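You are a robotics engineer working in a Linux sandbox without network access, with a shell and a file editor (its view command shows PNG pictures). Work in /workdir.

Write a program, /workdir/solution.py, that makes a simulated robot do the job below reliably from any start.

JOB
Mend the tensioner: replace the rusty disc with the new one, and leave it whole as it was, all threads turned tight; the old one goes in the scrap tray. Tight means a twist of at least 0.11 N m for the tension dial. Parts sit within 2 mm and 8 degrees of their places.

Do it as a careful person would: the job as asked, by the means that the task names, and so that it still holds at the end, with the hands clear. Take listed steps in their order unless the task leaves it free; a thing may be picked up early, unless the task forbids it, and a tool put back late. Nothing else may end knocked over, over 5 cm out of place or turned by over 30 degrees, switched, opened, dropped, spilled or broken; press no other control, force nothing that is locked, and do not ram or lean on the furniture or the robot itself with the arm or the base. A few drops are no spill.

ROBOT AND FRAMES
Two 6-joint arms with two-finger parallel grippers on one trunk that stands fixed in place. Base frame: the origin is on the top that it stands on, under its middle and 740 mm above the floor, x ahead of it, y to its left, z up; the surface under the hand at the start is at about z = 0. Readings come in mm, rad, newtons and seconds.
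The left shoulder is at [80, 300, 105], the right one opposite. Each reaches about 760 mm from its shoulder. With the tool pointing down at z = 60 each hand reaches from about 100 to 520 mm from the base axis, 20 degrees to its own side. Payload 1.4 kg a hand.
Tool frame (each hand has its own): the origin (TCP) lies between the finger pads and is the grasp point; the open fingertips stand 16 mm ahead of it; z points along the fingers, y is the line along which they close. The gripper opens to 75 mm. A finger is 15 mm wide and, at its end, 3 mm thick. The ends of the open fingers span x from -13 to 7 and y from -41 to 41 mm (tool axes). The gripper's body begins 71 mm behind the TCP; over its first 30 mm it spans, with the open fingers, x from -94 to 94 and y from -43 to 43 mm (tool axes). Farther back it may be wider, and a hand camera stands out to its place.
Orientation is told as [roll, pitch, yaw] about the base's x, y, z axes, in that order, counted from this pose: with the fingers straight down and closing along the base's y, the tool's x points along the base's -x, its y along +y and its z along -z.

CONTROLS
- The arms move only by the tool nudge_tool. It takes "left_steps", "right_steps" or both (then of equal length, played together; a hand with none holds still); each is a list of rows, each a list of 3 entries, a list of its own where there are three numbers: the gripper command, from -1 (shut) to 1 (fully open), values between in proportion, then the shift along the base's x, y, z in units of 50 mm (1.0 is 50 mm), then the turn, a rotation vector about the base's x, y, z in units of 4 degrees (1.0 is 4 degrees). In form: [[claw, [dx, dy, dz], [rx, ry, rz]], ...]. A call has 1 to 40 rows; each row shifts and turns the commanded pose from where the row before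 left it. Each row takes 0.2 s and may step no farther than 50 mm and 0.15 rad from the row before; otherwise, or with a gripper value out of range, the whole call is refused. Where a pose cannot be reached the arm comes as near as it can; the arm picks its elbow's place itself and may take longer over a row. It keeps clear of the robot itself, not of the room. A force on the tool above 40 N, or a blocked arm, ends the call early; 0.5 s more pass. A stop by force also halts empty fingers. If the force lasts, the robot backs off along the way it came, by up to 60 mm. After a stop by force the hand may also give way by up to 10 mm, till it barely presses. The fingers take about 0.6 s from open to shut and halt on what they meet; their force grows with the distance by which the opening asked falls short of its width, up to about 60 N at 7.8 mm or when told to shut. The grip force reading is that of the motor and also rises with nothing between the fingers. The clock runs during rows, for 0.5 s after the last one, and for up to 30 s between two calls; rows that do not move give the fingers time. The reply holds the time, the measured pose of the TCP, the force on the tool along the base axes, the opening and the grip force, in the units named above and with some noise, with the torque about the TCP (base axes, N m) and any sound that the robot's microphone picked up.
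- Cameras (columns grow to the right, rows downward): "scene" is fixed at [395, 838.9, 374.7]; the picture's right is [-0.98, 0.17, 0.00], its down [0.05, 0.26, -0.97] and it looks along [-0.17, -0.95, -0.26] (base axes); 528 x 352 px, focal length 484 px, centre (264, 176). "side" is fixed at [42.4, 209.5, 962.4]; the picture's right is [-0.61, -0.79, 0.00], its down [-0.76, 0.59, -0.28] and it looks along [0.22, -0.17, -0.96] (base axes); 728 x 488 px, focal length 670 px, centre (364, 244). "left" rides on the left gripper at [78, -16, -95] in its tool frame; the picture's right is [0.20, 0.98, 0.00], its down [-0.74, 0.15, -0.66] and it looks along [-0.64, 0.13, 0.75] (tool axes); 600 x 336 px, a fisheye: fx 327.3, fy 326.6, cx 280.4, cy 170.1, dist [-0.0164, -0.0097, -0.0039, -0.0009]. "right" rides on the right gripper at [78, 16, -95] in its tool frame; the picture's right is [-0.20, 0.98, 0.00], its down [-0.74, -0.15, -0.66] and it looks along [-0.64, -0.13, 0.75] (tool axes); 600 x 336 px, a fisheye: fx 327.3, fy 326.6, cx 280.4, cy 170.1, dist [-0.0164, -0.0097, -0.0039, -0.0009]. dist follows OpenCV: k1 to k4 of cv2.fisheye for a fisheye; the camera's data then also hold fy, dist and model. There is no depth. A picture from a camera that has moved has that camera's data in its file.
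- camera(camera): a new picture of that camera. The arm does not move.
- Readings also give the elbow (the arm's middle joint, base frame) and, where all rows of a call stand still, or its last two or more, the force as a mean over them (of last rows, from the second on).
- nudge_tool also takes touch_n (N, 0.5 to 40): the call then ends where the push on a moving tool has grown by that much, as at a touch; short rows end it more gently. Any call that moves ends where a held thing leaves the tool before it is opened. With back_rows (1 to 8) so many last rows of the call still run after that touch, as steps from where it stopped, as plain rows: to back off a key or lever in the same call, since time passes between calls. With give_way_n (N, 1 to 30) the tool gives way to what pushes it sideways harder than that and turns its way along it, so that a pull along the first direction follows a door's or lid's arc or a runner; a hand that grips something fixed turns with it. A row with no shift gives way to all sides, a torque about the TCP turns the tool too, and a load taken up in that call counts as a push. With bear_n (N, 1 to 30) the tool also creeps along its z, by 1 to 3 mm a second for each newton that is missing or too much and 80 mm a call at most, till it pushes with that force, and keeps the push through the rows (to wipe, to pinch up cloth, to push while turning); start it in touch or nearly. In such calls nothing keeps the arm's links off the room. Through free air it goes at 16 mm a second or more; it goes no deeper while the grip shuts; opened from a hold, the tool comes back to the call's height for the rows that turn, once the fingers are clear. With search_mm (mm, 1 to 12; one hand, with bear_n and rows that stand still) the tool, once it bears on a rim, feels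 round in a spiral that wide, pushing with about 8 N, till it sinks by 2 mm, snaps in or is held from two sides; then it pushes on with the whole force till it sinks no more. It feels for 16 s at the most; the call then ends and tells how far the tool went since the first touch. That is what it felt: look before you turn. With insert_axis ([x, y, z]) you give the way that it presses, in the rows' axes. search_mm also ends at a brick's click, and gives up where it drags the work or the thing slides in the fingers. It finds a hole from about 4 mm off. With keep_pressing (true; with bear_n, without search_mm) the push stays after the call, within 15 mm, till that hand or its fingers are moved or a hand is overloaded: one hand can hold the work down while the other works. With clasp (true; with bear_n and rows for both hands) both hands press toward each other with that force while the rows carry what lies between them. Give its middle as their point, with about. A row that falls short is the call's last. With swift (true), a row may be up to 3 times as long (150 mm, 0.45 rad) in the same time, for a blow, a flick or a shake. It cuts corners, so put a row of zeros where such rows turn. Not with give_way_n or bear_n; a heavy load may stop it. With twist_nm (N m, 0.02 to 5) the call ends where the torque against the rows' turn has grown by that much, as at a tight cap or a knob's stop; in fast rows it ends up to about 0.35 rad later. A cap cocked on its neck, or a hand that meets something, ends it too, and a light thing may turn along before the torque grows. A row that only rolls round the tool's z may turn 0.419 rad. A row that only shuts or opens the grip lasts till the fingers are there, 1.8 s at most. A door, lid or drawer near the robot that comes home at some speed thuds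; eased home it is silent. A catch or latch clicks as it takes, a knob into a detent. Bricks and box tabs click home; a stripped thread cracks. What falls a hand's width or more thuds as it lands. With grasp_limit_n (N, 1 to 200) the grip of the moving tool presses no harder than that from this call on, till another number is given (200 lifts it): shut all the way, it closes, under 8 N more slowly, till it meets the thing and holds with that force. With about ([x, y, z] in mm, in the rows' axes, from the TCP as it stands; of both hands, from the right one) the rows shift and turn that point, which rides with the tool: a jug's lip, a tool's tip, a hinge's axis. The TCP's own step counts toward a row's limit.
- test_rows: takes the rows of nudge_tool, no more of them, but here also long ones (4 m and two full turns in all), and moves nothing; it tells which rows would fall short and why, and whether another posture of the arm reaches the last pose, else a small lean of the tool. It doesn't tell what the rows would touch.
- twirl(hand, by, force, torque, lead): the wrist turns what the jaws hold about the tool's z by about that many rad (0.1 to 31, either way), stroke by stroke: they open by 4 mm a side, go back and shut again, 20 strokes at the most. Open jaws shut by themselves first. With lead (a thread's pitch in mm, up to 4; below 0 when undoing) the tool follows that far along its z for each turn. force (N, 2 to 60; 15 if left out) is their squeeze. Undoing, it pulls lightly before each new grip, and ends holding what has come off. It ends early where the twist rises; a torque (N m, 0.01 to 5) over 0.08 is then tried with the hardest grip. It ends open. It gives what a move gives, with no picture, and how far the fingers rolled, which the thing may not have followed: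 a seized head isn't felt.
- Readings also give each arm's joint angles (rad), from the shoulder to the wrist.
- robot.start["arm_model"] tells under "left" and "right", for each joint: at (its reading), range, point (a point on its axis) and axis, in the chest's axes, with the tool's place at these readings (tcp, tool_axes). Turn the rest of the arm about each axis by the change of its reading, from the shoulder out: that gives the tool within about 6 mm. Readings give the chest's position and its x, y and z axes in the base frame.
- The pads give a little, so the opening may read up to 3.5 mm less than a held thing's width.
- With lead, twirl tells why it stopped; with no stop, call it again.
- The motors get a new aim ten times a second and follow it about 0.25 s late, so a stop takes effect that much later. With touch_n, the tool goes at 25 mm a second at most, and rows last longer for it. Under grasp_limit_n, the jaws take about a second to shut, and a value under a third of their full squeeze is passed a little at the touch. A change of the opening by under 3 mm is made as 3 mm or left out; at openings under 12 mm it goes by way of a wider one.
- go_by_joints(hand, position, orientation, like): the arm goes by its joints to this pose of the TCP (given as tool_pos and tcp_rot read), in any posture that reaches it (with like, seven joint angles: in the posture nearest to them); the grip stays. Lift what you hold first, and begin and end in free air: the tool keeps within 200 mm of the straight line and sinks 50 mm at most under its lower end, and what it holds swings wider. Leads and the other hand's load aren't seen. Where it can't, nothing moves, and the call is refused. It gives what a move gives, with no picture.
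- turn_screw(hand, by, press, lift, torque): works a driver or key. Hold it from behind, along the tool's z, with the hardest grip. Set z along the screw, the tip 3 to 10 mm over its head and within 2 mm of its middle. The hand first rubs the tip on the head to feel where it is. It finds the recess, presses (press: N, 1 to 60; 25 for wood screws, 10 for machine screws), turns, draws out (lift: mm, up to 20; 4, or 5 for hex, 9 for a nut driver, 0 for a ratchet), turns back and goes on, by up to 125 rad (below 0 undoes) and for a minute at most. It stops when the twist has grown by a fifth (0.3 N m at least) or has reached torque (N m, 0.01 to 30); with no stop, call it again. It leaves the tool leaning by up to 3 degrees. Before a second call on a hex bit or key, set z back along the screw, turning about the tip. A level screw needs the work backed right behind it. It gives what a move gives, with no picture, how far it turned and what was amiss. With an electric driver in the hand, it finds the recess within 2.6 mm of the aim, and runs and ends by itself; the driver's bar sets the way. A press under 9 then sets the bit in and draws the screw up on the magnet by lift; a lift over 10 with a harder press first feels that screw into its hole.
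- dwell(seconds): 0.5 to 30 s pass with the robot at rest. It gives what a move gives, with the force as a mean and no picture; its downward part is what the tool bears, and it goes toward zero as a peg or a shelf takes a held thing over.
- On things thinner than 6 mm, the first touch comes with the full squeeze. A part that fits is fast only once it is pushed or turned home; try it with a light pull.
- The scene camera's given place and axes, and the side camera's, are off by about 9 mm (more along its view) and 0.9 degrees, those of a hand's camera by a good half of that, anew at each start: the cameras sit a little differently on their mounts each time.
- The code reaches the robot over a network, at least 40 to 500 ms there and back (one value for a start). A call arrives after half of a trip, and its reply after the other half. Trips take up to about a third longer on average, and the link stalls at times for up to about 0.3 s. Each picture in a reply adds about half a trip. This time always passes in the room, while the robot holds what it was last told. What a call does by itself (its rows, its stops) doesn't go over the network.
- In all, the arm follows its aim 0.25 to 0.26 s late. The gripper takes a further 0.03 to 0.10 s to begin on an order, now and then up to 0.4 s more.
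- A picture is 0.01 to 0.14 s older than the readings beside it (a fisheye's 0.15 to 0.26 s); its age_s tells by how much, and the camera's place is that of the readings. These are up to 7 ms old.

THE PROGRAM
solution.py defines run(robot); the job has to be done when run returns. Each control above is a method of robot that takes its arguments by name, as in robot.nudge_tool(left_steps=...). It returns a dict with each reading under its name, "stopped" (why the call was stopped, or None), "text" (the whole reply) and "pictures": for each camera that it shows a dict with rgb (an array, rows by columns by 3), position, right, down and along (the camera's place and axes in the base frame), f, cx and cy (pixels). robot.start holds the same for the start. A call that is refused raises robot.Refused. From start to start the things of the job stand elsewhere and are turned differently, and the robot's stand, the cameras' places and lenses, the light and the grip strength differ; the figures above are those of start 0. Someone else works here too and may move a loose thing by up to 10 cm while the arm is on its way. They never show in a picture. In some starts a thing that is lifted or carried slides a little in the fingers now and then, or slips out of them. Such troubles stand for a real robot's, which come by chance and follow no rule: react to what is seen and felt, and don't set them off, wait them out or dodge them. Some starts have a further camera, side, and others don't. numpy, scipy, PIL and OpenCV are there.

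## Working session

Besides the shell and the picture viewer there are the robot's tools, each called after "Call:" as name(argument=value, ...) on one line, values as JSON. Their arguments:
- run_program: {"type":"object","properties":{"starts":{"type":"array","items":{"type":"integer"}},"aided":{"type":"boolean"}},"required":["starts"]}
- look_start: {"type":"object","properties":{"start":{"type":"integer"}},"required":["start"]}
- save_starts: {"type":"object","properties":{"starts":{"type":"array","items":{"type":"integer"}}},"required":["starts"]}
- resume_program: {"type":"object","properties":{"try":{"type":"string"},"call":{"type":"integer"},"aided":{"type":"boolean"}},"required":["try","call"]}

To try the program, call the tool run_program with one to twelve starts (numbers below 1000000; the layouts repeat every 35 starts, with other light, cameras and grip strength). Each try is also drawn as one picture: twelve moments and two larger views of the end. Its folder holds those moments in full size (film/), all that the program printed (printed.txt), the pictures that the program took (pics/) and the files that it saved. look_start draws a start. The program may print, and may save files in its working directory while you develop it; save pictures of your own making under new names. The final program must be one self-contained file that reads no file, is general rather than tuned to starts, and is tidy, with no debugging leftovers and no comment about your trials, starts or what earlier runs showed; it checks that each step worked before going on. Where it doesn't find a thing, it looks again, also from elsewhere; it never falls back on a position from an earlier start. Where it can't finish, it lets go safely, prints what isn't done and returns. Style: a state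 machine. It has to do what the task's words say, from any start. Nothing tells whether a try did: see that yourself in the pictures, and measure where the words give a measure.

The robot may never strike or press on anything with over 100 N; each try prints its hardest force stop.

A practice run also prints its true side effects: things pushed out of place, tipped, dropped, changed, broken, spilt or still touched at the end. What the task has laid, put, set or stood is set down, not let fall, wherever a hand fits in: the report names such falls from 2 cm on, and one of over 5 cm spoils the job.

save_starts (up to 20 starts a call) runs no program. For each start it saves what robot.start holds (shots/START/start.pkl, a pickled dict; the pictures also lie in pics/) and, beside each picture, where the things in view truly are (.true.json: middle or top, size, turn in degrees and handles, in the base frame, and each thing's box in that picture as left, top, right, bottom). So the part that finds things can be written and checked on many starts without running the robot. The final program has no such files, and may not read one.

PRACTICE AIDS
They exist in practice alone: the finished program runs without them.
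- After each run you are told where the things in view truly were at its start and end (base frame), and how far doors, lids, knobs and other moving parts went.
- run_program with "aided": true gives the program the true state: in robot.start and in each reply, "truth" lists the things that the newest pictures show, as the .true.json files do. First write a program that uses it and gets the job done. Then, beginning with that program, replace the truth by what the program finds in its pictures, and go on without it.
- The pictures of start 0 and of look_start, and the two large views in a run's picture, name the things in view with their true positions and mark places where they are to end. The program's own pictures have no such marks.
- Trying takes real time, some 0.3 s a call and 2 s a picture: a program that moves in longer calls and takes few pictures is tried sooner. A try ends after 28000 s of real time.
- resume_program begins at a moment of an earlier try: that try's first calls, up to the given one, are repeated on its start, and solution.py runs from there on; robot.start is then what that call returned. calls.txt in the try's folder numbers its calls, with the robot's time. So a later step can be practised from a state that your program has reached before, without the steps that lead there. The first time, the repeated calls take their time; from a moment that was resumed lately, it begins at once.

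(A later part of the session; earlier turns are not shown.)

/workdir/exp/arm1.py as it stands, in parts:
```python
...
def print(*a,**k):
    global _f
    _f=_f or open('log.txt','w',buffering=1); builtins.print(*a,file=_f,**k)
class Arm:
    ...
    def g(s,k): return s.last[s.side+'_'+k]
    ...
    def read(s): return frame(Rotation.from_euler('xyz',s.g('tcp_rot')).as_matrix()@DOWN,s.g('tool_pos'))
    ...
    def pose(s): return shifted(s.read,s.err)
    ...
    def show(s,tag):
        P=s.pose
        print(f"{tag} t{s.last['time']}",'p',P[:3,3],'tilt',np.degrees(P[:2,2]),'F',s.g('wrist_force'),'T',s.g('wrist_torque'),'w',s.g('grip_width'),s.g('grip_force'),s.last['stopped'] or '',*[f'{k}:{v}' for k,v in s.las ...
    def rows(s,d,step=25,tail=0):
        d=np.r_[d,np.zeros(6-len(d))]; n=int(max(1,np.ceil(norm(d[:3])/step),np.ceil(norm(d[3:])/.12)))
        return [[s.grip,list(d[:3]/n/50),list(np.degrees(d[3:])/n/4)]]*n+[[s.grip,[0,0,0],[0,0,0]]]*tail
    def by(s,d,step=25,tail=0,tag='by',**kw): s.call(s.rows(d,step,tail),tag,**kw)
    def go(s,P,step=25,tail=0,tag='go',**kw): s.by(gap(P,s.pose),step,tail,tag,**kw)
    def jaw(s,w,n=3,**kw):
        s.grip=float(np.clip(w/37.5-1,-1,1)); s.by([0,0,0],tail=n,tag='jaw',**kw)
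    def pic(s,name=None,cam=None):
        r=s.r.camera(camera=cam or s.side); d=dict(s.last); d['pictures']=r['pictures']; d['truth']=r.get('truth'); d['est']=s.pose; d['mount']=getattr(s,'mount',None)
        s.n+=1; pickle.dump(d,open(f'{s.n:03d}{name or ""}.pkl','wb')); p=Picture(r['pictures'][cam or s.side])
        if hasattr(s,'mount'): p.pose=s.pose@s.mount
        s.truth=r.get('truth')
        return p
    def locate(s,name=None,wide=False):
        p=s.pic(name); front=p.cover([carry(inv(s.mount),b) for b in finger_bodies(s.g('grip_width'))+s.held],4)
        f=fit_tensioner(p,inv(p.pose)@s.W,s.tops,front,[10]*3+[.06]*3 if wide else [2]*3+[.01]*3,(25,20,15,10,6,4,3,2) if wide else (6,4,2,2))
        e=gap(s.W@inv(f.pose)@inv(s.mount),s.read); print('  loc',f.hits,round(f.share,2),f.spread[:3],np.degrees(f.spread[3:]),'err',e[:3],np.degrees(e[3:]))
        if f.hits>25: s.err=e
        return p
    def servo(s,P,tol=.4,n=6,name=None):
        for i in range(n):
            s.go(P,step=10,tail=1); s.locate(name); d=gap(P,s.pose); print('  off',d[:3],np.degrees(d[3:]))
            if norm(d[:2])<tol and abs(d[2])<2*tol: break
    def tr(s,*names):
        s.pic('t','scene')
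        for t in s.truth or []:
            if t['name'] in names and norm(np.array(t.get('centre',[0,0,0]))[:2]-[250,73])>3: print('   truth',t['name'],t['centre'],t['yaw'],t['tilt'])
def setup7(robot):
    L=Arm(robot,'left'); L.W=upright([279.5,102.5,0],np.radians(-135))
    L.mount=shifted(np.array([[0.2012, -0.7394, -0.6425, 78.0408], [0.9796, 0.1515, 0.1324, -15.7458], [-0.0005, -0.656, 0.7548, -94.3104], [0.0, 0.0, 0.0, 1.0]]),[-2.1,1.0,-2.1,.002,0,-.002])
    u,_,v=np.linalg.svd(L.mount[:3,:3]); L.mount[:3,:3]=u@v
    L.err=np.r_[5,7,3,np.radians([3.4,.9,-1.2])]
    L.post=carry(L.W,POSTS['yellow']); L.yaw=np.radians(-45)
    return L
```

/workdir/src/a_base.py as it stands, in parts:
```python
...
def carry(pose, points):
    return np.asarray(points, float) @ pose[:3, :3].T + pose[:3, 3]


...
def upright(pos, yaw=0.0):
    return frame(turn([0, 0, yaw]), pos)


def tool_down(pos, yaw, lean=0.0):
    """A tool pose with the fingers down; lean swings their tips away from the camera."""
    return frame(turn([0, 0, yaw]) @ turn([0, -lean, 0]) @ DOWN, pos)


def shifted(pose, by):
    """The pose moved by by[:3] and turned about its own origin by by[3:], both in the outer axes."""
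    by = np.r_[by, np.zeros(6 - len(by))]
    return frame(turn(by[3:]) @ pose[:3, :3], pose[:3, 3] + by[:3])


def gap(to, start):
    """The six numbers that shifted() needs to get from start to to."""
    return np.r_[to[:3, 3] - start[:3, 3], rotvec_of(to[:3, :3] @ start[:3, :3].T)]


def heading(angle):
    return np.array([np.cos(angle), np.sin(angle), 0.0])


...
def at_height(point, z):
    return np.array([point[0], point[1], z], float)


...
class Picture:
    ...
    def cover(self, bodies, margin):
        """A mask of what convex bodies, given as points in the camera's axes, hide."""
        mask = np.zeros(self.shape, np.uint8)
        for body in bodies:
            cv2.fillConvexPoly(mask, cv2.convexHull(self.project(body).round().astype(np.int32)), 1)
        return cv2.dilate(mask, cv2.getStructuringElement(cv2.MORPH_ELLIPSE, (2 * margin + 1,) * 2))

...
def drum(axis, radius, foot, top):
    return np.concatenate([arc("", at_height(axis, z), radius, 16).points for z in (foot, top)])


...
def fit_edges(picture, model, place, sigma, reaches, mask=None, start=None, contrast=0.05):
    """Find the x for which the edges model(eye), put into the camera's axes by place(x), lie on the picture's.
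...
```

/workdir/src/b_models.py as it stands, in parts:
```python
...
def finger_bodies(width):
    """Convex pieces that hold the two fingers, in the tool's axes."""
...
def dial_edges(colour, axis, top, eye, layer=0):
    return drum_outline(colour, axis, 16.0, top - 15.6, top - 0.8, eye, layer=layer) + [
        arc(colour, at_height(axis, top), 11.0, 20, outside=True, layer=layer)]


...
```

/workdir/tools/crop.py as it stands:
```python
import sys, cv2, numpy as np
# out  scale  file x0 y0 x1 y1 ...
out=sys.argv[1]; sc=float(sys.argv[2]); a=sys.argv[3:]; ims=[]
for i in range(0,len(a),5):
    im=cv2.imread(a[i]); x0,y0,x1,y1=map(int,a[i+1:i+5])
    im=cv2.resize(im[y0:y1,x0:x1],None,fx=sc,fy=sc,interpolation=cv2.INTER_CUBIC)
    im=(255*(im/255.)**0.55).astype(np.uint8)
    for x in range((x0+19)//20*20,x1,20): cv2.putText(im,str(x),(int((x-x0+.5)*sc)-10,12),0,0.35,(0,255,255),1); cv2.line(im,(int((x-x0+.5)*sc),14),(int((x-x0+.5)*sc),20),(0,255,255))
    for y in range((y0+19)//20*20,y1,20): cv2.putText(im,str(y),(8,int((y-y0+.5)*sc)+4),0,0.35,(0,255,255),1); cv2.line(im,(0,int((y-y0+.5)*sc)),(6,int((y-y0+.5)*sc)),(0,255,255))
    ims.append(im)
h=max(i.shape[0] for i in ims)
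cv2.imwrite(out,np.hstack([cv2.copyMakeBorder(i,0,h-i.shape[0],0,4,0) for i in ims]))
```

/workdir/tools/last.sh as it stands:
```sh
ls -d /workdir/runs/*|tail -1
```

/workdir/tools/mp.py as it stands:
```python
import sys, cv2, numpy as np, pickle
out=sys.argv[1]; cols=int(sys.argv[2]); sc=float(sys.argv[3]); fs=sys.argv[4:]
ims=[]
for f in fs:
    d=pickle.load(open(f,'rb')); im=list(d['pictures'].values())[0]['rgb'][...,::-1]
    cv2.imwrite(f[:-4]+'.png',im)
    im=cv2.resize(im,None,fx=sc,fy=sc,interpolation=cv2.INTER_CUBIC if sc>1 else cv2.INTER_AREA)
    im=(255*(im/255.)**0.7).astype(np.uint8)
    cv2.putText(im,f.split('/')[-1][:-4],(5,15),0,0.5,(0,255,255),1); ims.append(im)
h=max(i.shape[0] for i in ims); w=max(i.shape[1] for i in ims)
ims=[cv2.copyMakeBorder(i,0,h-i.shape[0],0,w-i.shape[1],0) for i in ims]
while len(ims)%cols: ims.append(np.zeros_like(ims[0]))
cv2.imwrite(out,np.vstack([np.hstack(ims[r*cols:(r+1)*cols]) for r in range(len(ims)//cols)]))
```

```bash
cd /workdir; d=$(sh tools/last.sh); grep -v -E '^(right_|chest|left_elbow|left_wrist|left_grip|time)' $d/log.txt | cut -c1-260; python3 tools/mp.py tmp/m.png 3 1 $(ls $d/*{grip,tw,up,away}.pkl)
```

```text
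60 [-0.2  -0.32  0.07 -0.    0.   -0.  ]
by t1.2 p [382.8 303.5 141.4] tilt [-2.13  3.21] F [0.3, 1.0, -0.1] T [0.02, 0.0, 0.01] w 74.9 0.0 
go t3.6 p [309.7 134.1 149.7] tilt [-2.34  0.2 ] F [-0.9, 0.7, -0.5] T [0.01, -0.02, 0.01] w 74.9 0.0 
  loc 214 0.97 [0.06 0.09 0.14] [0.08 0.07 0.07] err [4.41 7.32 0.47] [ 3.5   0.78 -1.13]
go t5.2 p [308.61 131.82 137.77] tilt [-0.51 -0.22] F [1.3, 0.8, -0.2] T [0.0, 0.01, 0.01] w 74.9 0.1 
  loc 206 0.93 [0.05 0.09 0.13] [0.07 0.06 0.07] err [ 3.83  8.18 -0.03] [ 3.6   0.93 -1.13]
  off [ 1.17 -0.49  2.73] [ 0.12 -0.67  0.17]
go t6.9 p [309.13 132.68 138.67] tilt [0.02 0.08] F [-0.1, 0.1, -0.9] T [0.01, 0.03, -0.04] w 74.9 0.2 
  loc 207 0.97 [0.05 0.09 0.13] [0.08 0.06 0.07] err [ 3.8   8.17 -0.01] [ 3.72  1.04 -1.08]
  off [ 0.1  -0.47  1.31] [-0.21 -0.09  0.25]
go t8.5 p [309.8  131.47 140.49] tilt [0.2  0.08] F [0.3, 0.5, -0.9] T [-0.03, -0.03, 0.01] w 74.9 0.1 
  loc 203 0.96 [0.05 0.09 0.13] [0.08 0.06 0.07] err [ 3.83  8.4  -0.03] [ 3.64  1.02 -1.12]
  off [-0.63  0.5  -0.47] [0.   0.22 0.24]
go t10.1 p [309.83 132.   140.57] tilt [0.12 0.05] F [0.3, -0.7, -1.3] T [0.0, -0.02, 0.01] w 74.9 0.1 
  loc 202 0.96 [0.05 0.09 0.13] [0.08 0.06 0.07] err [ 3.64  7.96 -0.  ] [ 3.59  0.91 -1.19]
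  off [-0.45  0.64 -0.6 ] [ 0.    0.22 -0.03]
go t11.9 p [308.84 132.86 139.  ] tilt [0.03 0.12] F [-1.1, -0.4, 0.4] T [-0.01, -0.02, 0.01] w 74.9 0.1 
  loc 209 0.97 [0.05 0.09 0.13] [0.07 0.06 0.07] err [ 3.15  7.48 -0.16] [ 3.65  0.94 -1.27]
  off [ 0.85 -0.18  1.16] [-0.17 -0.   -0.07]
go t13.6 p [308.25 131.78 139.24] tilt [0.12 0.13] F [-0.3, -0.1, 0.6] T [0.0, 0.03, 0.01] w 74.9 0.1 
  loc 205 0.95 [0.05 0.09 0.13] [0.07 0.06 0.07] err [3.54 7.9  0.03] [ 3.61  0.99 -1.29]
  off [ 0.56 -0.    0.57] [-0.1   0.07 -0.06]
jaw t15.8 p [308.44 132.2  139.83] tilt [-0.21 -0.18] F [-0.9, 0.4, -1.4] T [0.05, -0.01, -0.02] w 50.0 0.1 
go t17.3 p [309.84 131.7  117.53] tilt [0.15 0.02] F [-0.2, -0.2, -0.1] T [-0.02, 0.0, -0.02] w 50.0 0.0 
  loc 203 0.91 [0.05 0.09 0.11] [0.07 0.06 0.07] err [3.11 8.06 0.26] [ 3.66  1.03 -1.28]
  off [-0.21  0.33 -1.76] [-0.07  0.11 -0.06]
go t19.0 p [309.21 132.36 115.26] tilt [0.03 0.15] F [0.4, -0.6, -0.1] T [0.02, 0.01, 0.01] w 50.0 0.0 
  loc 206 0.91 [0.05 0.08 0.1 ] [0.07 0.06 0.07] err [ 3.09  7.96 -0.06] [ 3.63  1.06 -1.34]
  off [ 0.01 -0.06  1.06] [-0.12 -0.   -0.  ]
go t20.6 p [309.29 132.76 115.24] tilt [-0.12  0.16] F [-0.6, 0.4, -1.0] T [0.06, 0.01, -0.01] w 50.0 0.1 
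  loc 211 0.93 [0.05 0.09 0.1 ] [0.07 0.06 0.07] err [ 3.05  7.64 -0.06] [ 3.6   0.92 -1.38]
  off [-0.05 -0.24  0.76] [-0.12  0.02  0.03]
jaw t23.6 p [309.35 132.04 115.44] tilt [ 0.02 -0.36] F [0.0, -0.2, 0.9] T [0.09, -0.19, 0.06] w 31.1 19.1 
left_tool_pos: [308.2, 124.6, 128.9]
left_tcp_rot: [-0.063, 0.035, 1.133]
left_mean force: [-0.34, 0.24, 0.0]
left_joint angles: [0.45, 0.045, 0.0, 1.773, 1.262, 1.536, 1.585]
fingers rolled: -11.345
strokes: 5
twirl t90.3 p [311.25 132.24 128.84] tilt [1.46 0.2 ] F [0.4, 0.1, -0.6] T [0.01, 0.02, 0.04] w 74.9 0.0 
   truth spring collar [309.0, 132.0, 94.0] -134.0 0
   truth tension dial [309.0, 132.0, 108.0] 154.0 0
left_tool_pos: [308.2, 122.0, 131.8]
left_tcp_rot: [-0.003, -0.091, -0.754]
left_mean force: [0.18, -0.03, 0.16]
left_joint angles: [0.632, 0.211, 0.0, 1.552, 1.288, 1.557, -0.122]
fingers rolled: -7.295
strokes: 5
twirl t164.4 p [311.25 129.64 131.74] tilt [ 2.72 -0.18] F [-0.4, 0.4, 1.0] T [0.0, 0.02, -0.01] w 47.9 0.0 
   truth spring collar [309.0, 132.0, 94.0] -134.0 0
   truth tension dial [309.0, 132.0, 109.0] -150.0 0
left_tool_pos: [298.4, 126.0, 135.2]
left_tcp_rot: [0.063, -0.038, -1.97]
left_mean force: [-0.45, 0.14, 1.0]
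left_joint angles: [0.763, 0.072, 0.0, 1.707, 1.292, 1.557, -1.206]
fingers rolled: -5.061
strokes: 3
stopped: the grip shut on nothing
twirl t217.0 p [301.45 133.64 135.14] tilt [1.52 0.14] F [-0.5, 0.6, 0.7] T [0.04, 0.02, 0.0] w 0.0 0.3 the grip shut on nothing
   truth spring collar [309.0, 132.0, 94.0] -134.0 0
   truth tension dial [309.0, 132.0, 110.0] 140.0 0
by t219.4 p [305.45 129.24 144.44] tilt [ 2.44 -0.73] F [-0.7, -0.5, 0.2] T [-0.01, -0.01, 0.02] w 0.0 0.1 
   truth tension dial [309.0, 132.0, 110.0] 140.0 0
by t222.0 p [305.95 128.64 155.54] tilt [ 2.33 -0.68] F [0.2, 0.8, -0.8] T [-0.04, 0.0, -0.03] w 0.0 0.0 
by t223.5 p [285.45 148.44 156.94] tilt [ 2.24 -0.63] F [0.7, -0.1, -0.2] T [0.03, 0.02, 0.03] w 0.0 0.2 
by t225.2 p [307.35 169.74 139.04] tilt [ 2.77 -0.43] F [0.1, -0.4, 0.3] T [0.03, 0.03, -0.03] w 0.0 0.0 
```

```bash
cd /workdir; d=$(sh tools/last.sh); echo $d; ls $d | tr '\n' ' '; python3 tools/mp.py tmp/m.png 3 1 $(ls $d/*{grip,tw,up,away}.pkl | head -6)
```

```text
/workdir/runs/006_start7
001.pkl 002.pkl 003.pkl 004.pkl 005.pkl 006.pkl 007.pkl 008.pkl 009.pkl 010.pkl 011grip.pkl 011grip.png 012tw.pkl 012tw.png 013t.pkl 014tw.pkl 014tw.png 015t.pkl 016tw.pkl 016tw.png 017t.pkl 018up.pkl 018up.png 019t.pkl 020up.pkl 020up.png 021away.pkl 021away.png 022away.pkl 022away.png calls.txt film film.png log.txt pics printed.txt solution.py 
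```

View /workdir/tmp/m.png

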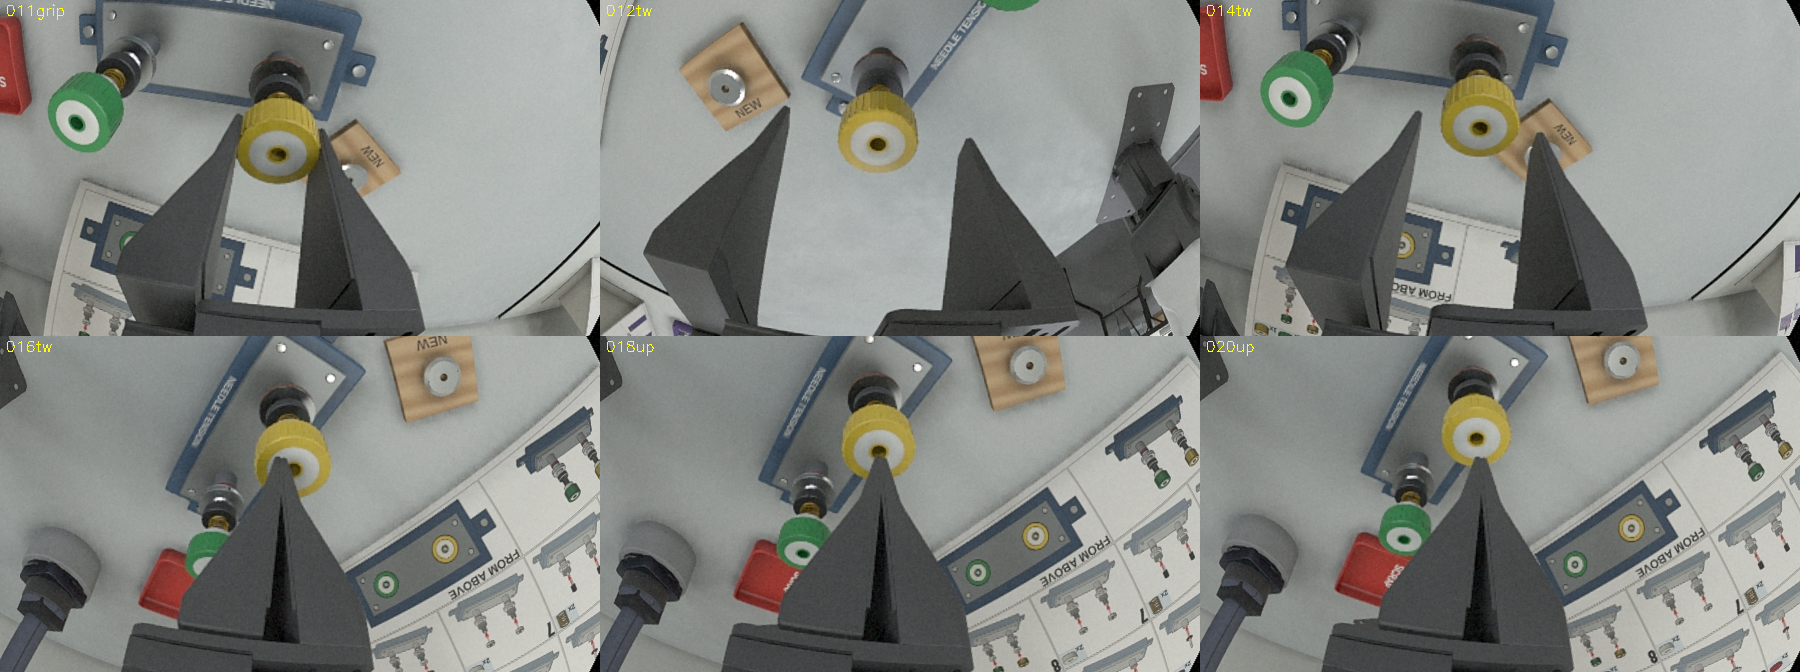

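```bash
cd /workdir; cat >> exp/arm1.py <<'E'
def dial_fit(L,p,z):
    front=p.cover([carry(inv(L.mount),b) for b in finger_bodies(L.g('grip_width'))],3)
    cam=inv(L.pose@L.mount)
    f=fit_edges(p,lambda eye:dial_edges('yellow',np.zeros(3),0,eye),lambda x:cam@shifted(upright(at_height(L.post,z)),np.r_[x,0]),[3,3,5,.05,.05],(12,8,4,2,2),lambda pose:front)
    print('  dial',f.hits,f.x[:3]+[0,0,z],np.degrees(f.x[3:]),f.spread[:3]); return z+f.x[2]
E
cat > exp/e4.py <<'E'
def run(robot):
    L=setup7(robot); P=lambda z,y=0:tool_down(at_height(L.post,z),L.yaw+np.radians(y))
    L.by([-20,0,30]); L.go(P(143)); L.locate(wide=True); L.go(P(140)); L.locate(); L.jaw(50); L.servo(P(116),n=2)
    top=114.1; L.tops['yellow']=114
    for k in range(26):
        L.go(P(top+2,-60),tag=f'back{k}')
        L.jaw(0,n=1,grasp_limit_n=20)
        L.by([0,0,2.5+.33,0,0,np.radians(120)],tail=1,tag='turn')
        p=L.locate('s'); t=dial_fit(L,p,top)
        if t>top+1.3: break
        top=t
        L.by([0,0,-2.5]); L.jaw(46,n=0)
    L.tr('tension dial')
    L.by([0,0,10],step=3); L.pic('up'); L.tr('tension dial')
    L.go(P(138)); L.pic('up')
    L.by([-20,20,0]); L.pic('away'); L.by([-20,20,-20]); L.pic('away')
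E
cat src/a_base.py src/b_models.py exp/arm1.py exp/e4.py > solution.py
```

```text
(no output)
```

Call:
run_program(starts=[7], aided=true)

```text
start 7: the program ran to its end; ended at 373 s after 176 calls; force stops 0; side effects: none; picture: runs/007_start7/film.png
truly, at the start (base frame, mm): felt washer middle [309.0, 132.0, 44.0], turned -135.0 degrees; new disc middle [427.0, 123.0, 13.0], turned -170.0 degrees; disc middle [309.0, 132.0, 61.0], turned -135.0 degrees; release collar middle [309.0, 132.0, 70.0], turned -135.0 degrees; tension spring middle [309.0, 132.0, 82.0], turned -135.0 degrees; spring collar middle [309.0, 132.0, 94.0], turned -135.0 degrees; felt washer middle [250.0, 73.0, 44.0], turned -135.0 degrees; disc middle [250.0, 73.0, 51.0], turned -135.0 degrees; disc middle [250.0, 73.0, 61.0], turned -135.0 degrees; release collar middle [250.0, 73.0, 70.0], turned -135.0 degrees; tension spring middle [250.0, 73.0, 82.0], turned -135.0 degrees; spring collar middle [250.0, 73.0, 94.0], turned -135.0 degrees; tension dial middle [309.0, 132.0, 106.0], turned -135.0 degrees; tension dial middle [250.0, 73.0, 106.0], turned -135.0 degrees; rusty disc middle [309.0, 132.0, 51.0], turned -135.0 degrees; scrap tray top [138.0, -81.0, 4.0], turned -135.0 degrees
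truly, at the end (base frame, mm): felt washer middle [309.0, 132.0, 44.0], turned -135.0 degrees; new disc middle [427.0, 123.0, 13.0], turned -170.0 degrees; disc middle [309.0, 132.0, 61.0], turned -135.0 degrees; release collar middle [309.0, 132.0, 70.0], turned -135.0 degrees; tension spring middle [309.0, 132.0, 82.0], turned -135.0 degrees; spring collar middle [309.0, 132.0, 94.0], turned -135.0 degrees; felt washer middle [250.0, 73.0, 44.0], turned -135.0 degrees; disc middle [250.0, 73.0, 51.0], turned -135.0 degrees; disc middle [250.0, 73.0, 61.0], turned -135.0 degrees; release collar middle [250.0, 73.0, 70.0], turned -135.0 degrees; tension spring middle [250.0, 73.0, 82.0], turned -135.0 degrees; spring collar middle [250.0, 73.0, 94.0], turned -135.0 degrees; tension dial middle [309.0, 132.0, 110.0], turned 157.0 degrees; tension dial middle [250.0, 73.0, 106.0], turned -135.0 degrees; rusty disc middle [309.0, 132.0, 51.0], turned -135.0 degrees; scrap tray top [138.0, -81.0, 4.0], turned -135.0 degrees
```

```bash
cd /workdir; d=$(sh tools/last.sh); grep -E 'dial' $d/log.txt | cut -c1-100; tail -22 $d/log.txt | cut -c1-170; python3 tools/mp.py tmp/m.png 3 1 $(ls $d/*s.pkl | tail -2) $(ls $d/*{up,away}.pkl | sort)
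```

```text
  dial 35 [  0.6    0.33 113.12] [ 0.14 -0.08] [0.33 0.2  0.48]
  dial 33 [  0.45   0.48 113.37] [-0.09 -0.11] [0.32 0.19 0.51]
  dial 34 [  0.49   0.53 113.24] [ 0.31 -0.16] [0.32 0.19 0.53]
  dial 34 [  0.48   0.53 113.32] [ 0.07 -0.22] [0.34 0.21 0.55]
  dial 35 [  0.21   0.45 113.93] [-0.03 -0.31] [0.34 0.21 0.54]
  dial 32 [  0.42   0.26 114.27] [ 0.25 -0.22] [0.32 0.2  0.53]
  dial 32 [  0.28   0.13 114.86] [ 0.17 -0.02] [0.33 0.2  0.55]
  dial 32 [  0.34   0.48 115.02] [ 0.1 -0. ] [0.33 0.2  0.53]
  dial 36 [  0.58   0.58 115.15] [ 0.38 -0.26] [0.32 0.2  0.51]
  dial 33 [  0.32   0.54 115.71] [ 0.15 -0.24] [0.33 0.21 0.54]
  dial 37 [  0.48   0.64 115.73] [ 0.04 -0.3 ] [0.31 0.19 0.52]
  dial 37 [  0.4    0.39 116.18] [ 0.46 -0.26] [0.3  0.19 0.5 ]
  dial 38 [  0.51  -0.25 117.05] [ 3.38 -1.31] [0.29 0.19 0.48]
  dial 38 [  0.5   -0.45 117.35] [ 3.85 -0.14] [0.3  0.19 0.5 ]
  dial 38 [  0.41   0.31 116.48] [ 0.34 -0.16] [0.3  0.17 0.49]
  dial 9 [  0.28  -0.47 117.54] [ 0.44 -0.42] [2.06 0.5  3.59]
  dial 37 [  0.82   0.97 116.32] [0.07 0.01] [0.31 0.17 0.47]
  dial 37 [  0.71   0.7  116.36] [ 0.23 -0.03] [0.31 0.18 0.51]
  dial 39 [  0.64   0.63 116.28] [ 0.11 -0.1 ] [0.29 0.17 0.5 ]
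  dial 36 [  0.55   0.68 116.6 ] [ 0.1  -0.11] [0.28 0.16 0.47]
  dial 39 [  0.46   0.62 116.37] [ 0.01 -0.15] [0.3  0.17 0.49]
  dial 39 [  0.68   0.43 116.27] [ 0.35 -0.15] [0.3  0.17 0.49]
  dial 40 [  0.34   0.56 116.13] [ 0.15 -0.33] [0.28 0.16 0.47]
  dial 42 [ -0.22   0.29 117.07] [ 0.18 -0.23] [0.26 0.15 0.46]
  dial 46 [ -0.13   0.56 116.64] [ 0.18 -0.31] [0.16 0.1  0.28]
  dial 38 [ -0.34  -0.44 117.71] [ 4.   -3.16] [0.29 0.18 0.48]
   truth tension dial [309.0, 132.0, 110.0] 157.0 0
   truth tension dial [309.0, 132.0, 110.0] 157.0 0
by t334.7 p [314.6  133.52 123.65] tilt [1.14 0.5 ] F [1.8, 0.8, 3.8] T [0.01, 0.08, -0.24] w 31.1 19.0 
jaw t335.9 p [315.2  132.42 123.15] tilt [1.11 0.53] F [0.8, -0.4, 1.1] T [-0.01, 0.0, -0.04] w 45.8 0.1 
back24 t340.3 p [305.4  132.32 116.15] tilt [-4.25  5.78] F [0.2, 0.2, 0.5] T [-0.03, 0.07, -0.02] w 45.8 0.0 
jaw t342.1 p [306.1  132.92 116.05] tilt [-4.08  5.7 ] F [0.3, 0.8, 0.4] T [-0.03, -0.22, 0.02] w 32.2 19.3 
turn t346.8 p [332.8  135.22 119.75] tilt [ 4.35 -0.01] F [2.1, -1.3, 0.5] T [0.03, -0.05, 0.01] w 0.0 0.3 stopped in row 17 (left hand): the held thing left the tool; th
  loc 45 0.96 [0.72 0.52 0.84] [0.49 0.49 0.31] err [ 0.6   8.1  -3.72] [ 3.51  1.03 -1.15]
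  dial 46 [ -0.13   0.56 116.64] [ 0.18 -0.31] [0.16 0.1  0.28]
by t348.3 p [330.8  134.9  117.58] tilt [4.05 0.11] F [0.5, 0.1, 0.3] T [0.0, 0.01, 0.0] w 0.0 39.8 
jaw t349.7 p [328.2  134.8  116.18] tilt [3.18 0.18] F [-1.2, 0.3, -0.5] T [-0.01, -0.02, -0.01] w 45.5 0.1 
back25 t353.9 p [308.2  129.8  117.38] tilt [-4.42  3.77] F [-1.0, 1.1, -0.3] T [0.01, -0.02, 0.02] w 45.5 0.0 
jaw t355.9 p [305.8  131.7  117.48] tilt [-5.11  4.05] F [0.8, -1.3, 0.8] T [-0.01, -0.09, 0.03] w 31.8 19.6 
turn t360.6 p [308.2  132.5  122.08] tilt [0.12 0.91] F [-0.3, 0.0, -0.8] T [0.0, 0.01, -0.01] w 31.1 16.6 
  loc 68 0.92 [0.68 0.44 0.65] [0.48 0.49 0.24] err [ 1.27  7.62 -3.11] [ 3.5   0.92 -1.31]
  dial 38 [ -0.34  -0.44 117.71] [ 4.   -3.16] [0.29 0.18 0.48]
by t362.1 p [309.07 132.02 122.59] tilt [0.25 0.79] F [0.8, -0.5, 3.1] T [0.0, -0.01, 0.02] w 31.1 16.9 
jaw t363.2 p [309.97 131.32 121.79] tilt [0.46 0.66] F [0.6, 0.5, 0.3] T [0.02, 0.01, 0.02] w 46.2 0.1 
   truth tension dial [309.0, 132.0, 110.0] 157.0 0
by t365.3 p [310.77 130.52 128.99] tilt [0.74 0.5 ] F [0.2, 0.0, 0.4] T [0.0, -0.02, -0.04] w 46.2 0.1 
   truth tension dial [309.0, 132.0, 110.0] 157.0 0
go t368.8 p [306.67 132.82 139.29] tilt [-3.61  1.12] F [-1.2, 0.4, 0.1] T [0.01, 0.0, 0.01] w 46.2 0.0 
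by t370.5 p [287.87 152.62 138.39] tilt [-3.98  1.33] F [0.9, -1.9, 1.1] T [0.01, 0.01, 0.02] w 46.2 0.0 
by t372.1 p [268.37 173.02 119.69] tilt [-3.98  1.33] F [0.6, -1.1, 1.0] T [0.0, 0.03, 0.0] w 46.2 0.0 
```

```bash
cd /workdir; python3 - <<'E'
s=open('exp/arm1.py').read()
s=s.replace("def go(s,P,step=25,tail=0,tag='go',**kw): s.by(gap(P,s.pose),step,tail,tag,**kw)","def go(s,P,step=25,tail=0,tag='go',**kw): s.by(gap(shifted(P,-s.err),s.read),step,tail,tag,**kw)")
s=s.replace("np.ceil(norm(d[3:])/.12)","np.ceil(norm(d[3:])/.14)")
s=s.replace("s.last['stopped'] or '',","(s.last['stopped'] or '')[-90:],")
s=s.replace("print('  loc',f.hits,round(f.share,2),f.spread[:3],np.degrees(f.spread[3:]),'err',e[:3],np.degrees(e[3:]))","print('  loc',f.hits,round(f.share,2),'err',e[:3],np.degrees(e[3:]),'->',shifted(s.read,e)[:3,3])")
s=s.replace("print('  off',d[:3],np.degrees(d[3:]))","0")
s=s.replace("        s.pic('t','scene')\n","        s.truth=s.r.camera(camera='side')['truth']\n")
open('exp/arm1.py','w').write(s)
E
cat > exp/e5.py <<'E'
PARTS=[('tension dial',98,16,32,2),('spring collar',90,8,22,1.5),('tension spring',74,16,13,4),('release collar',66,8,24,1.5),('disc',56,10,16,4.2),('rusty disc',46,10,32,3)]
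SPOTS=[(330,260),(290,290),(370,300),(330,330),(290,360),(250,250)]
def run(robot):
    L=setup7(robot); P=lambda z,y=0:tool_down(at_height(L.post,z),L.yaw+np.radians(y))
    L.by([-20,0,30]); L.go(P(143)); L.locate(wide=True); L.go(P(140)); L.locate(); L.jaw(50); L.servo(P(116),n=2)
    z=116; L.tops['yellow']=114
    for k in range(14):
        L.go(P(z,-120),tag=f'back{k}')
        L.jaw(0,n=0,grasp_limit_n=20)
        z+=.4; L.go(P(z,24),tag='turn')
        if k>=7:
            z0=L.pose[2,3]; L.by([0,0,8],step=4,tail=1,tag='pull'); L.locate('s')
            if L.pose[2,3]>z+5.5: break
            L.by([0,0,-8])
        L.jaw(46,n=0)
    for i,(name,foot,h,d,tip) in enumerate(PARTS):
        if i:
            L.jaw(d+18 if name!='disc' else 42,n=0); L.go(P(135)); L.locate('top'); L.servo(P(foot+tip+16),n=3,tol=.5); L.jaw(0,n=1,grasp_limit_n=15); L.locate('grip')
        L.tops['yellow']=foot; L.held=[drum(np.zeros(3),16,tip+16-h,tip+16)]
        L.go(P(135),step=6,tag='lift'); L.locate('held'); L.tr(name)
        S=lambda z:tool_down([*SPOTS[i],z],np.radians(-10))
        L.go(S(140)); L.pic('carry'); L.go(S(tip+16+10)); L.by([0,0,-25],step=2,touch_n=3,tag='touch'); L.pic('down')
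        L.jaw(d+16,n=1); L.held=[]; L.by([0,0,25],step=8); L.pic('park'); L.tr(name); L.go(S(140))
    L.jaw(75); L.go(P(140)); L.locate('bare'); L.go(P(110)); L.locate('bare')
    L.go(tool_down(at_height(L.post,90)-15*heading(L.yaw),L.yaw,.4)); L.pic('bare')
    L.go(P(140))
E
cat src/a_base.py src/b_models.py exp/arm1.py exp/e5.py > solution.py
```

```text
(no output)
```

Call:
run_program(starts=[7], aided=true)

```text
start 7: the program ran to its end; ended at 322 s after 205 calls; force stops 0; side effects: none; picture: runs/008_start7/film.png
truly, at the start (base frame, mm): felt washer middle [309.0, 132.0, 44.0], turned -135.0 degrees; new disc middle [427.0, 123.0, 13.0], turned -170.0 degrees; disc middle [309.0, 132.0, 61.0], turned -135.0 degrees; release collar middle [309.0, 132.0, 70.0], turned -135.0 degrees; tension spring middle [309.0, 132.0, 82.0], turned -135.0 degrees; spring collar middle [309.0, 132.0, 94.0], turned -135.0 degrees; felt washer middle [250.0, 73.0, 44.0], turned -135.0 degrees; disc middle [250.0, 73.0, 51.0], turned -135.0 degrees; disc middle [250.0, 73.0, 61.0], turned -135.0 degrees; release collar middle [250.0, 73.0, 70.0], turned -135.0 degrees; tension spring middle [250.0, 73.0, 82.0], turned -135.0 degrees; spring collar middle [250.0, 73.0, 94.0], turned -135.0 degrees; tension dial middle [309.0, 132.0, 106.0], turned -135.0 degrees; tension dial middle [250.0, 73.0, 106.0], turned -135.0 degrees; rusty disc middle [309.0, 132.0, 51.0], turned -135.0 degrees; scrap tray top [138.0, -81.0, 4.0], turned -135.0 degrees
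truly, at the end (base frame, mm): felt washer middle [309.0, 133.0, 44.0], turned -153.0 degrees; new disc middle [427.0, 123.0, 13.0], turned -170.0 degrees; disc middle [287.0, 346.0, 5.0], turned -108.0 degrees; release collar middle [327.0, 320.0, 4.0], turned -100.0 degrees; tension spring middle [364.0, 291.0, 8.0], turned -100.0 degrees; spring collar middle [286.0, 285.0, 4.0], turned -100.0 degrees; felt washer middle [250.0, 73.0, 44.0], turned -135.0 degrees; disc middle [250.0, 73.0, 51.0], turned -135.0 degrees; disc middle [250.0, 73.0, 61.0], turned -135.0 degrees; release collar middle [250.0, 73.0, 70.0], turned -135.0 degrees; tension spring middle [250.0, 73.0, 82.0], turned -135.0 degrees; spring collar middle [250.0, 73.0, 94.0], turned -135.0 degrees; tension dial middle [326.0, 255.0, 8.0], turned -27.0 degrees; tension dial middle [250.0, 73.0, 106.0], turned -135.0 degrees; rusty disc middle [248.0, 247.0, 5.0], turned -118.0 degrees; scrap tray top [138.0, -81.0, 4.0], turned -135.0 degrees
```

```bash
cd /workdir; d=$(sh tools/last.sh); grep -E -A1 '^pull' $d/log.txt | grep -v '^--' | cut -c1-130;  grep -E 'truth|touch|lift|jaw.* 1[0-9]\.[0-9] $' $d/log.txt | tail -32| cut -c1-190; python3 tools/mp.py tmp/m.png 3 1 $(ls $d/*.pkl)
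```

```text
pull t105.6 p [309.83 132.86 118.11] tilt [-0.03  0.56] F [-1.7, 1.0, -5.6] T [0.02, -0.01, 0.0] w 30.4 19.3 
  loc 121 0.92 err [ 3.47  7.1  -0.89] [ 3.56  0.91 -1.34] -> [310.17 131.8  116.91]
pull t120.2 p [311.27 131.7  118.61] tilt [-0.3   0.15] F [-1.3, 1.8, -5.2] T [-0.03, -0.12, -0.08] w 31.1 19.0 
  loc 121 0.94 err [ 3.21  6.91 -0.99] [ 3.53  0.85 -1.49] -> [311.01 131.51 118.51]
pull t134.8 p [309.81 132.71 118.91] tilt [ 0.21 -0.54] F [-1.9, -0.5, -6.5] T [-0.01, -0.01, -0.01] w 31.1 17.9 
  loc 122 0.93 err [ 2.96  6.29 -1.16] [ 3.51  0.92 -1.42] -> [309.56 132.09 118.74]
pull t149.5 p [307.96 133.69 127.04] tilt [-0.23 -0.58] F [-0.2, 0.5, -0.6] T [-0.01, 0.01, -0.03] w 30.4 18.4 
  loc 120 0.91 err [ 2.12  6.51 -0.6 ] [ 3.52  1.01 -1.31] -> [307.12 133.91 127.6 ]
jaw t129.0 p [307.81 130.71 120.11] tilt [ 0.37 -0.3 ] F [1.2, -0.9, 1.1] T [0.25, 0.12, -0.01] w 31.1 18.6 
jaw t143.6 p [309.36 131.19 121.64] tilt [ 0.52 -0.24] F [-0.1, -0.7, -0.2] T [0.04, 0.0, 0.05] w 30.4 18.3 
lift t151.5 p [309.32 133.41 135.2 ] tilt [ 0.06 -0.31] F [0.1, 0.2, -0.1] T [-0.01, -0.01, -0.01] w 30.4 17.9 
   truth tension dial [311.0, 134.0, 125.0] -62.0 1
touch t159.1 p [328.95 260.27  18.05] tilt [0.03 0.04] F [-0.6, -0.2, -0.6] T [-0.01, -0.03, -0.01] w 30.4 18.2  as was asked; the commanded pose now lies on the row's line, as far along as 
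   truth tension dial [326.0, 255.0, 8.0] -27.0 0
jaw t176.4 p [308.56 132.8  105.29] tilt [-0.26  0.37] F [0.7, 0.8, 0.1] T [-0.03, 0.0, -0.03] w 21.3 12.1 
lift t178.6 p [307.86 132.63 134.12] tilt [0.12 0.04] F [-0.1, -0.7, -0.8] T [0.0, -0.02, 0.03] w 21.3 12.0 
   truth spring collar [308.0, 131.0, 122.0] -135.0 0
touch t186.5 p [289.21 290.28  17.29] tilt [-0.22  0.07] F [0.5, 0.2, -0.4] T [-0.01, 0.05, 0.01] w 21.3 12.3  as was asked; the commanded pose now lies on the row's line, as far along as th
   truth spring collar [286.0, 285.0, 4.0] -100.0 0
jaw t205.0 p [309.48 131.7   93.5 ] tilt [0.01 0.1 ] F [0.2, -0.3, 1.1] T [0.02, 0.01, 0.01] w 12.6 14.7 
lift t207.6 p [308.52 132.29 133.34] tilt [-0.2   0.27] F [-0.5, 0.4, -0.2] T [0.02, -0.04, -0.02] w 12.6 14.9 
   truth tension spring [309.0, 132.0, 122.0] -135.0 0
touch t216.0 p [369.75 300.46  18.65] tilt [-0.01 -0.02] F [-0.4, -0.5, 0.1] T [-0.01, 0.02, 0.02] w 12.6 15.3  as was asked; the commanded pose now lies on the row's line, as far along as t
   truth tension spring [364.0, 291.0, 8.0] -100.0 0
jaw t234.4 p [309.36 132.43  82.16] tilt [-0.03  0.07] F [0.1, 0.2, 0.3] T [-0.02, -0.02, 0.0] w 23.4 11.5 
lift t237.5 p [310.35 131.16 134.09] tilt [ 0.13 -0.02] F [-0.8, 0.8, 0.3] T [-0.01, -0.06, 0.0] w 23.4 12.0 
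   truth release collar [310.0, 130.0, 121.0] -135.0 0
touch t245.7 p [331.13 330.5   16.53] tilt [0.13 0.09] F [0.3, -0.5, 0.7] T [0.0, 0.01, 0.01] w 23.4 11.5  as was asked; the commanded pose now lies on the row's line, as far along as the to
   truth release collar [327.0, 320.0, 4.0] -100.0 0
jaw t263.8 p [309.67 132.37  74.43] tilt [-0.13 -0.06] F [-0.4, 0.4, 0.5] T [0.01, 0.03, 0.01] w 30.4 15.1 
lift t267.3 p [310.2  133.32 133.18] tilt [-0.03  0.  ] F [0.6, -0.6, -0.6] T [0.0, 0.0, -0.01] w 30.4 15.6 
   truth disc [310.0, 132.0, 120.0] -149.0 0
touch t275.9 p [290.58 358.73  18.73] tilt [ 0.06 -0.12] F [0.8, -0.9, -0.2] T [-0.01, 0.04, 0.04] w 30.4 15.4  as was asked; the commanded pose now lies on the row's line, as far along as t
jaw t277.6 p [290.48 358.73  18.43] tilt [ 0.05 -0.23] F [-0.1, 0.1, 0.3] T [0.01, 0.02, 0.04] w 30.4 14.8 
   truth disc [286.0, 349.0, 28.0] -114.0 3
jaw t295.2 p [308.   133.15  64.  ] tilt [ 0.03 -0.02] F [-0.9, 0.0, -0.3] T [0.0, 0.0, 0.0] w 30.8 14.5 
lift t298.9 p [309.68 132.52 132.65] tilt [-0.06  0.09] F [0.6, 0.0, 0.4] T [0.0, 0.0, 0.0] w 30.8 14.0 
   truth rusty disc [311.0, 131.0, 119.0] -153.0 180
touch t306.4 p [250.16 250.74  18.19] tilt [ 0.12 -0.13] F [0.2, 0.3, 0.2] T [-0.01, 0.0, -0.02] w 30.8 14.2  as was asked; the commanded pose now lies on the row's line, as far along as the
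   truth rusty disc [248.0, 247.0, 5.0] -118.0 180
```

```bash
cd /workdir; d=$(sh tools/last.sh); a=""; for f in $(ls $d/*held.png); do a="$a $f 215 60 345 200"; done; python3 tools/crop.py tmp/m1.png 2.3 $a; a=""; for f in $(ls $d/*park.png); do a="$a $f 215 40 345 180"; done; python3 tools/crop.py tmp/m2.png 2.3 $a; a=""; for f in $(ls $d/*bare.png); do a="$a $f 190 20 350 200"; done; python3 tools/crop.py tmp/m3.png 3.7 $a; python3 -c "
import cv2,numpy as np
I=[cv2.imread(f'tmp/m{k}.png') for k in (1,2,3)]; w=max(i.shape[1] for i in I); cv2.imwrite('tmp/m.png',np.vstack([cv2.copyMakeBorder(i,0,4,0,w-i.shape[1],0) for i in I]))"
```

```text
(no output)
```

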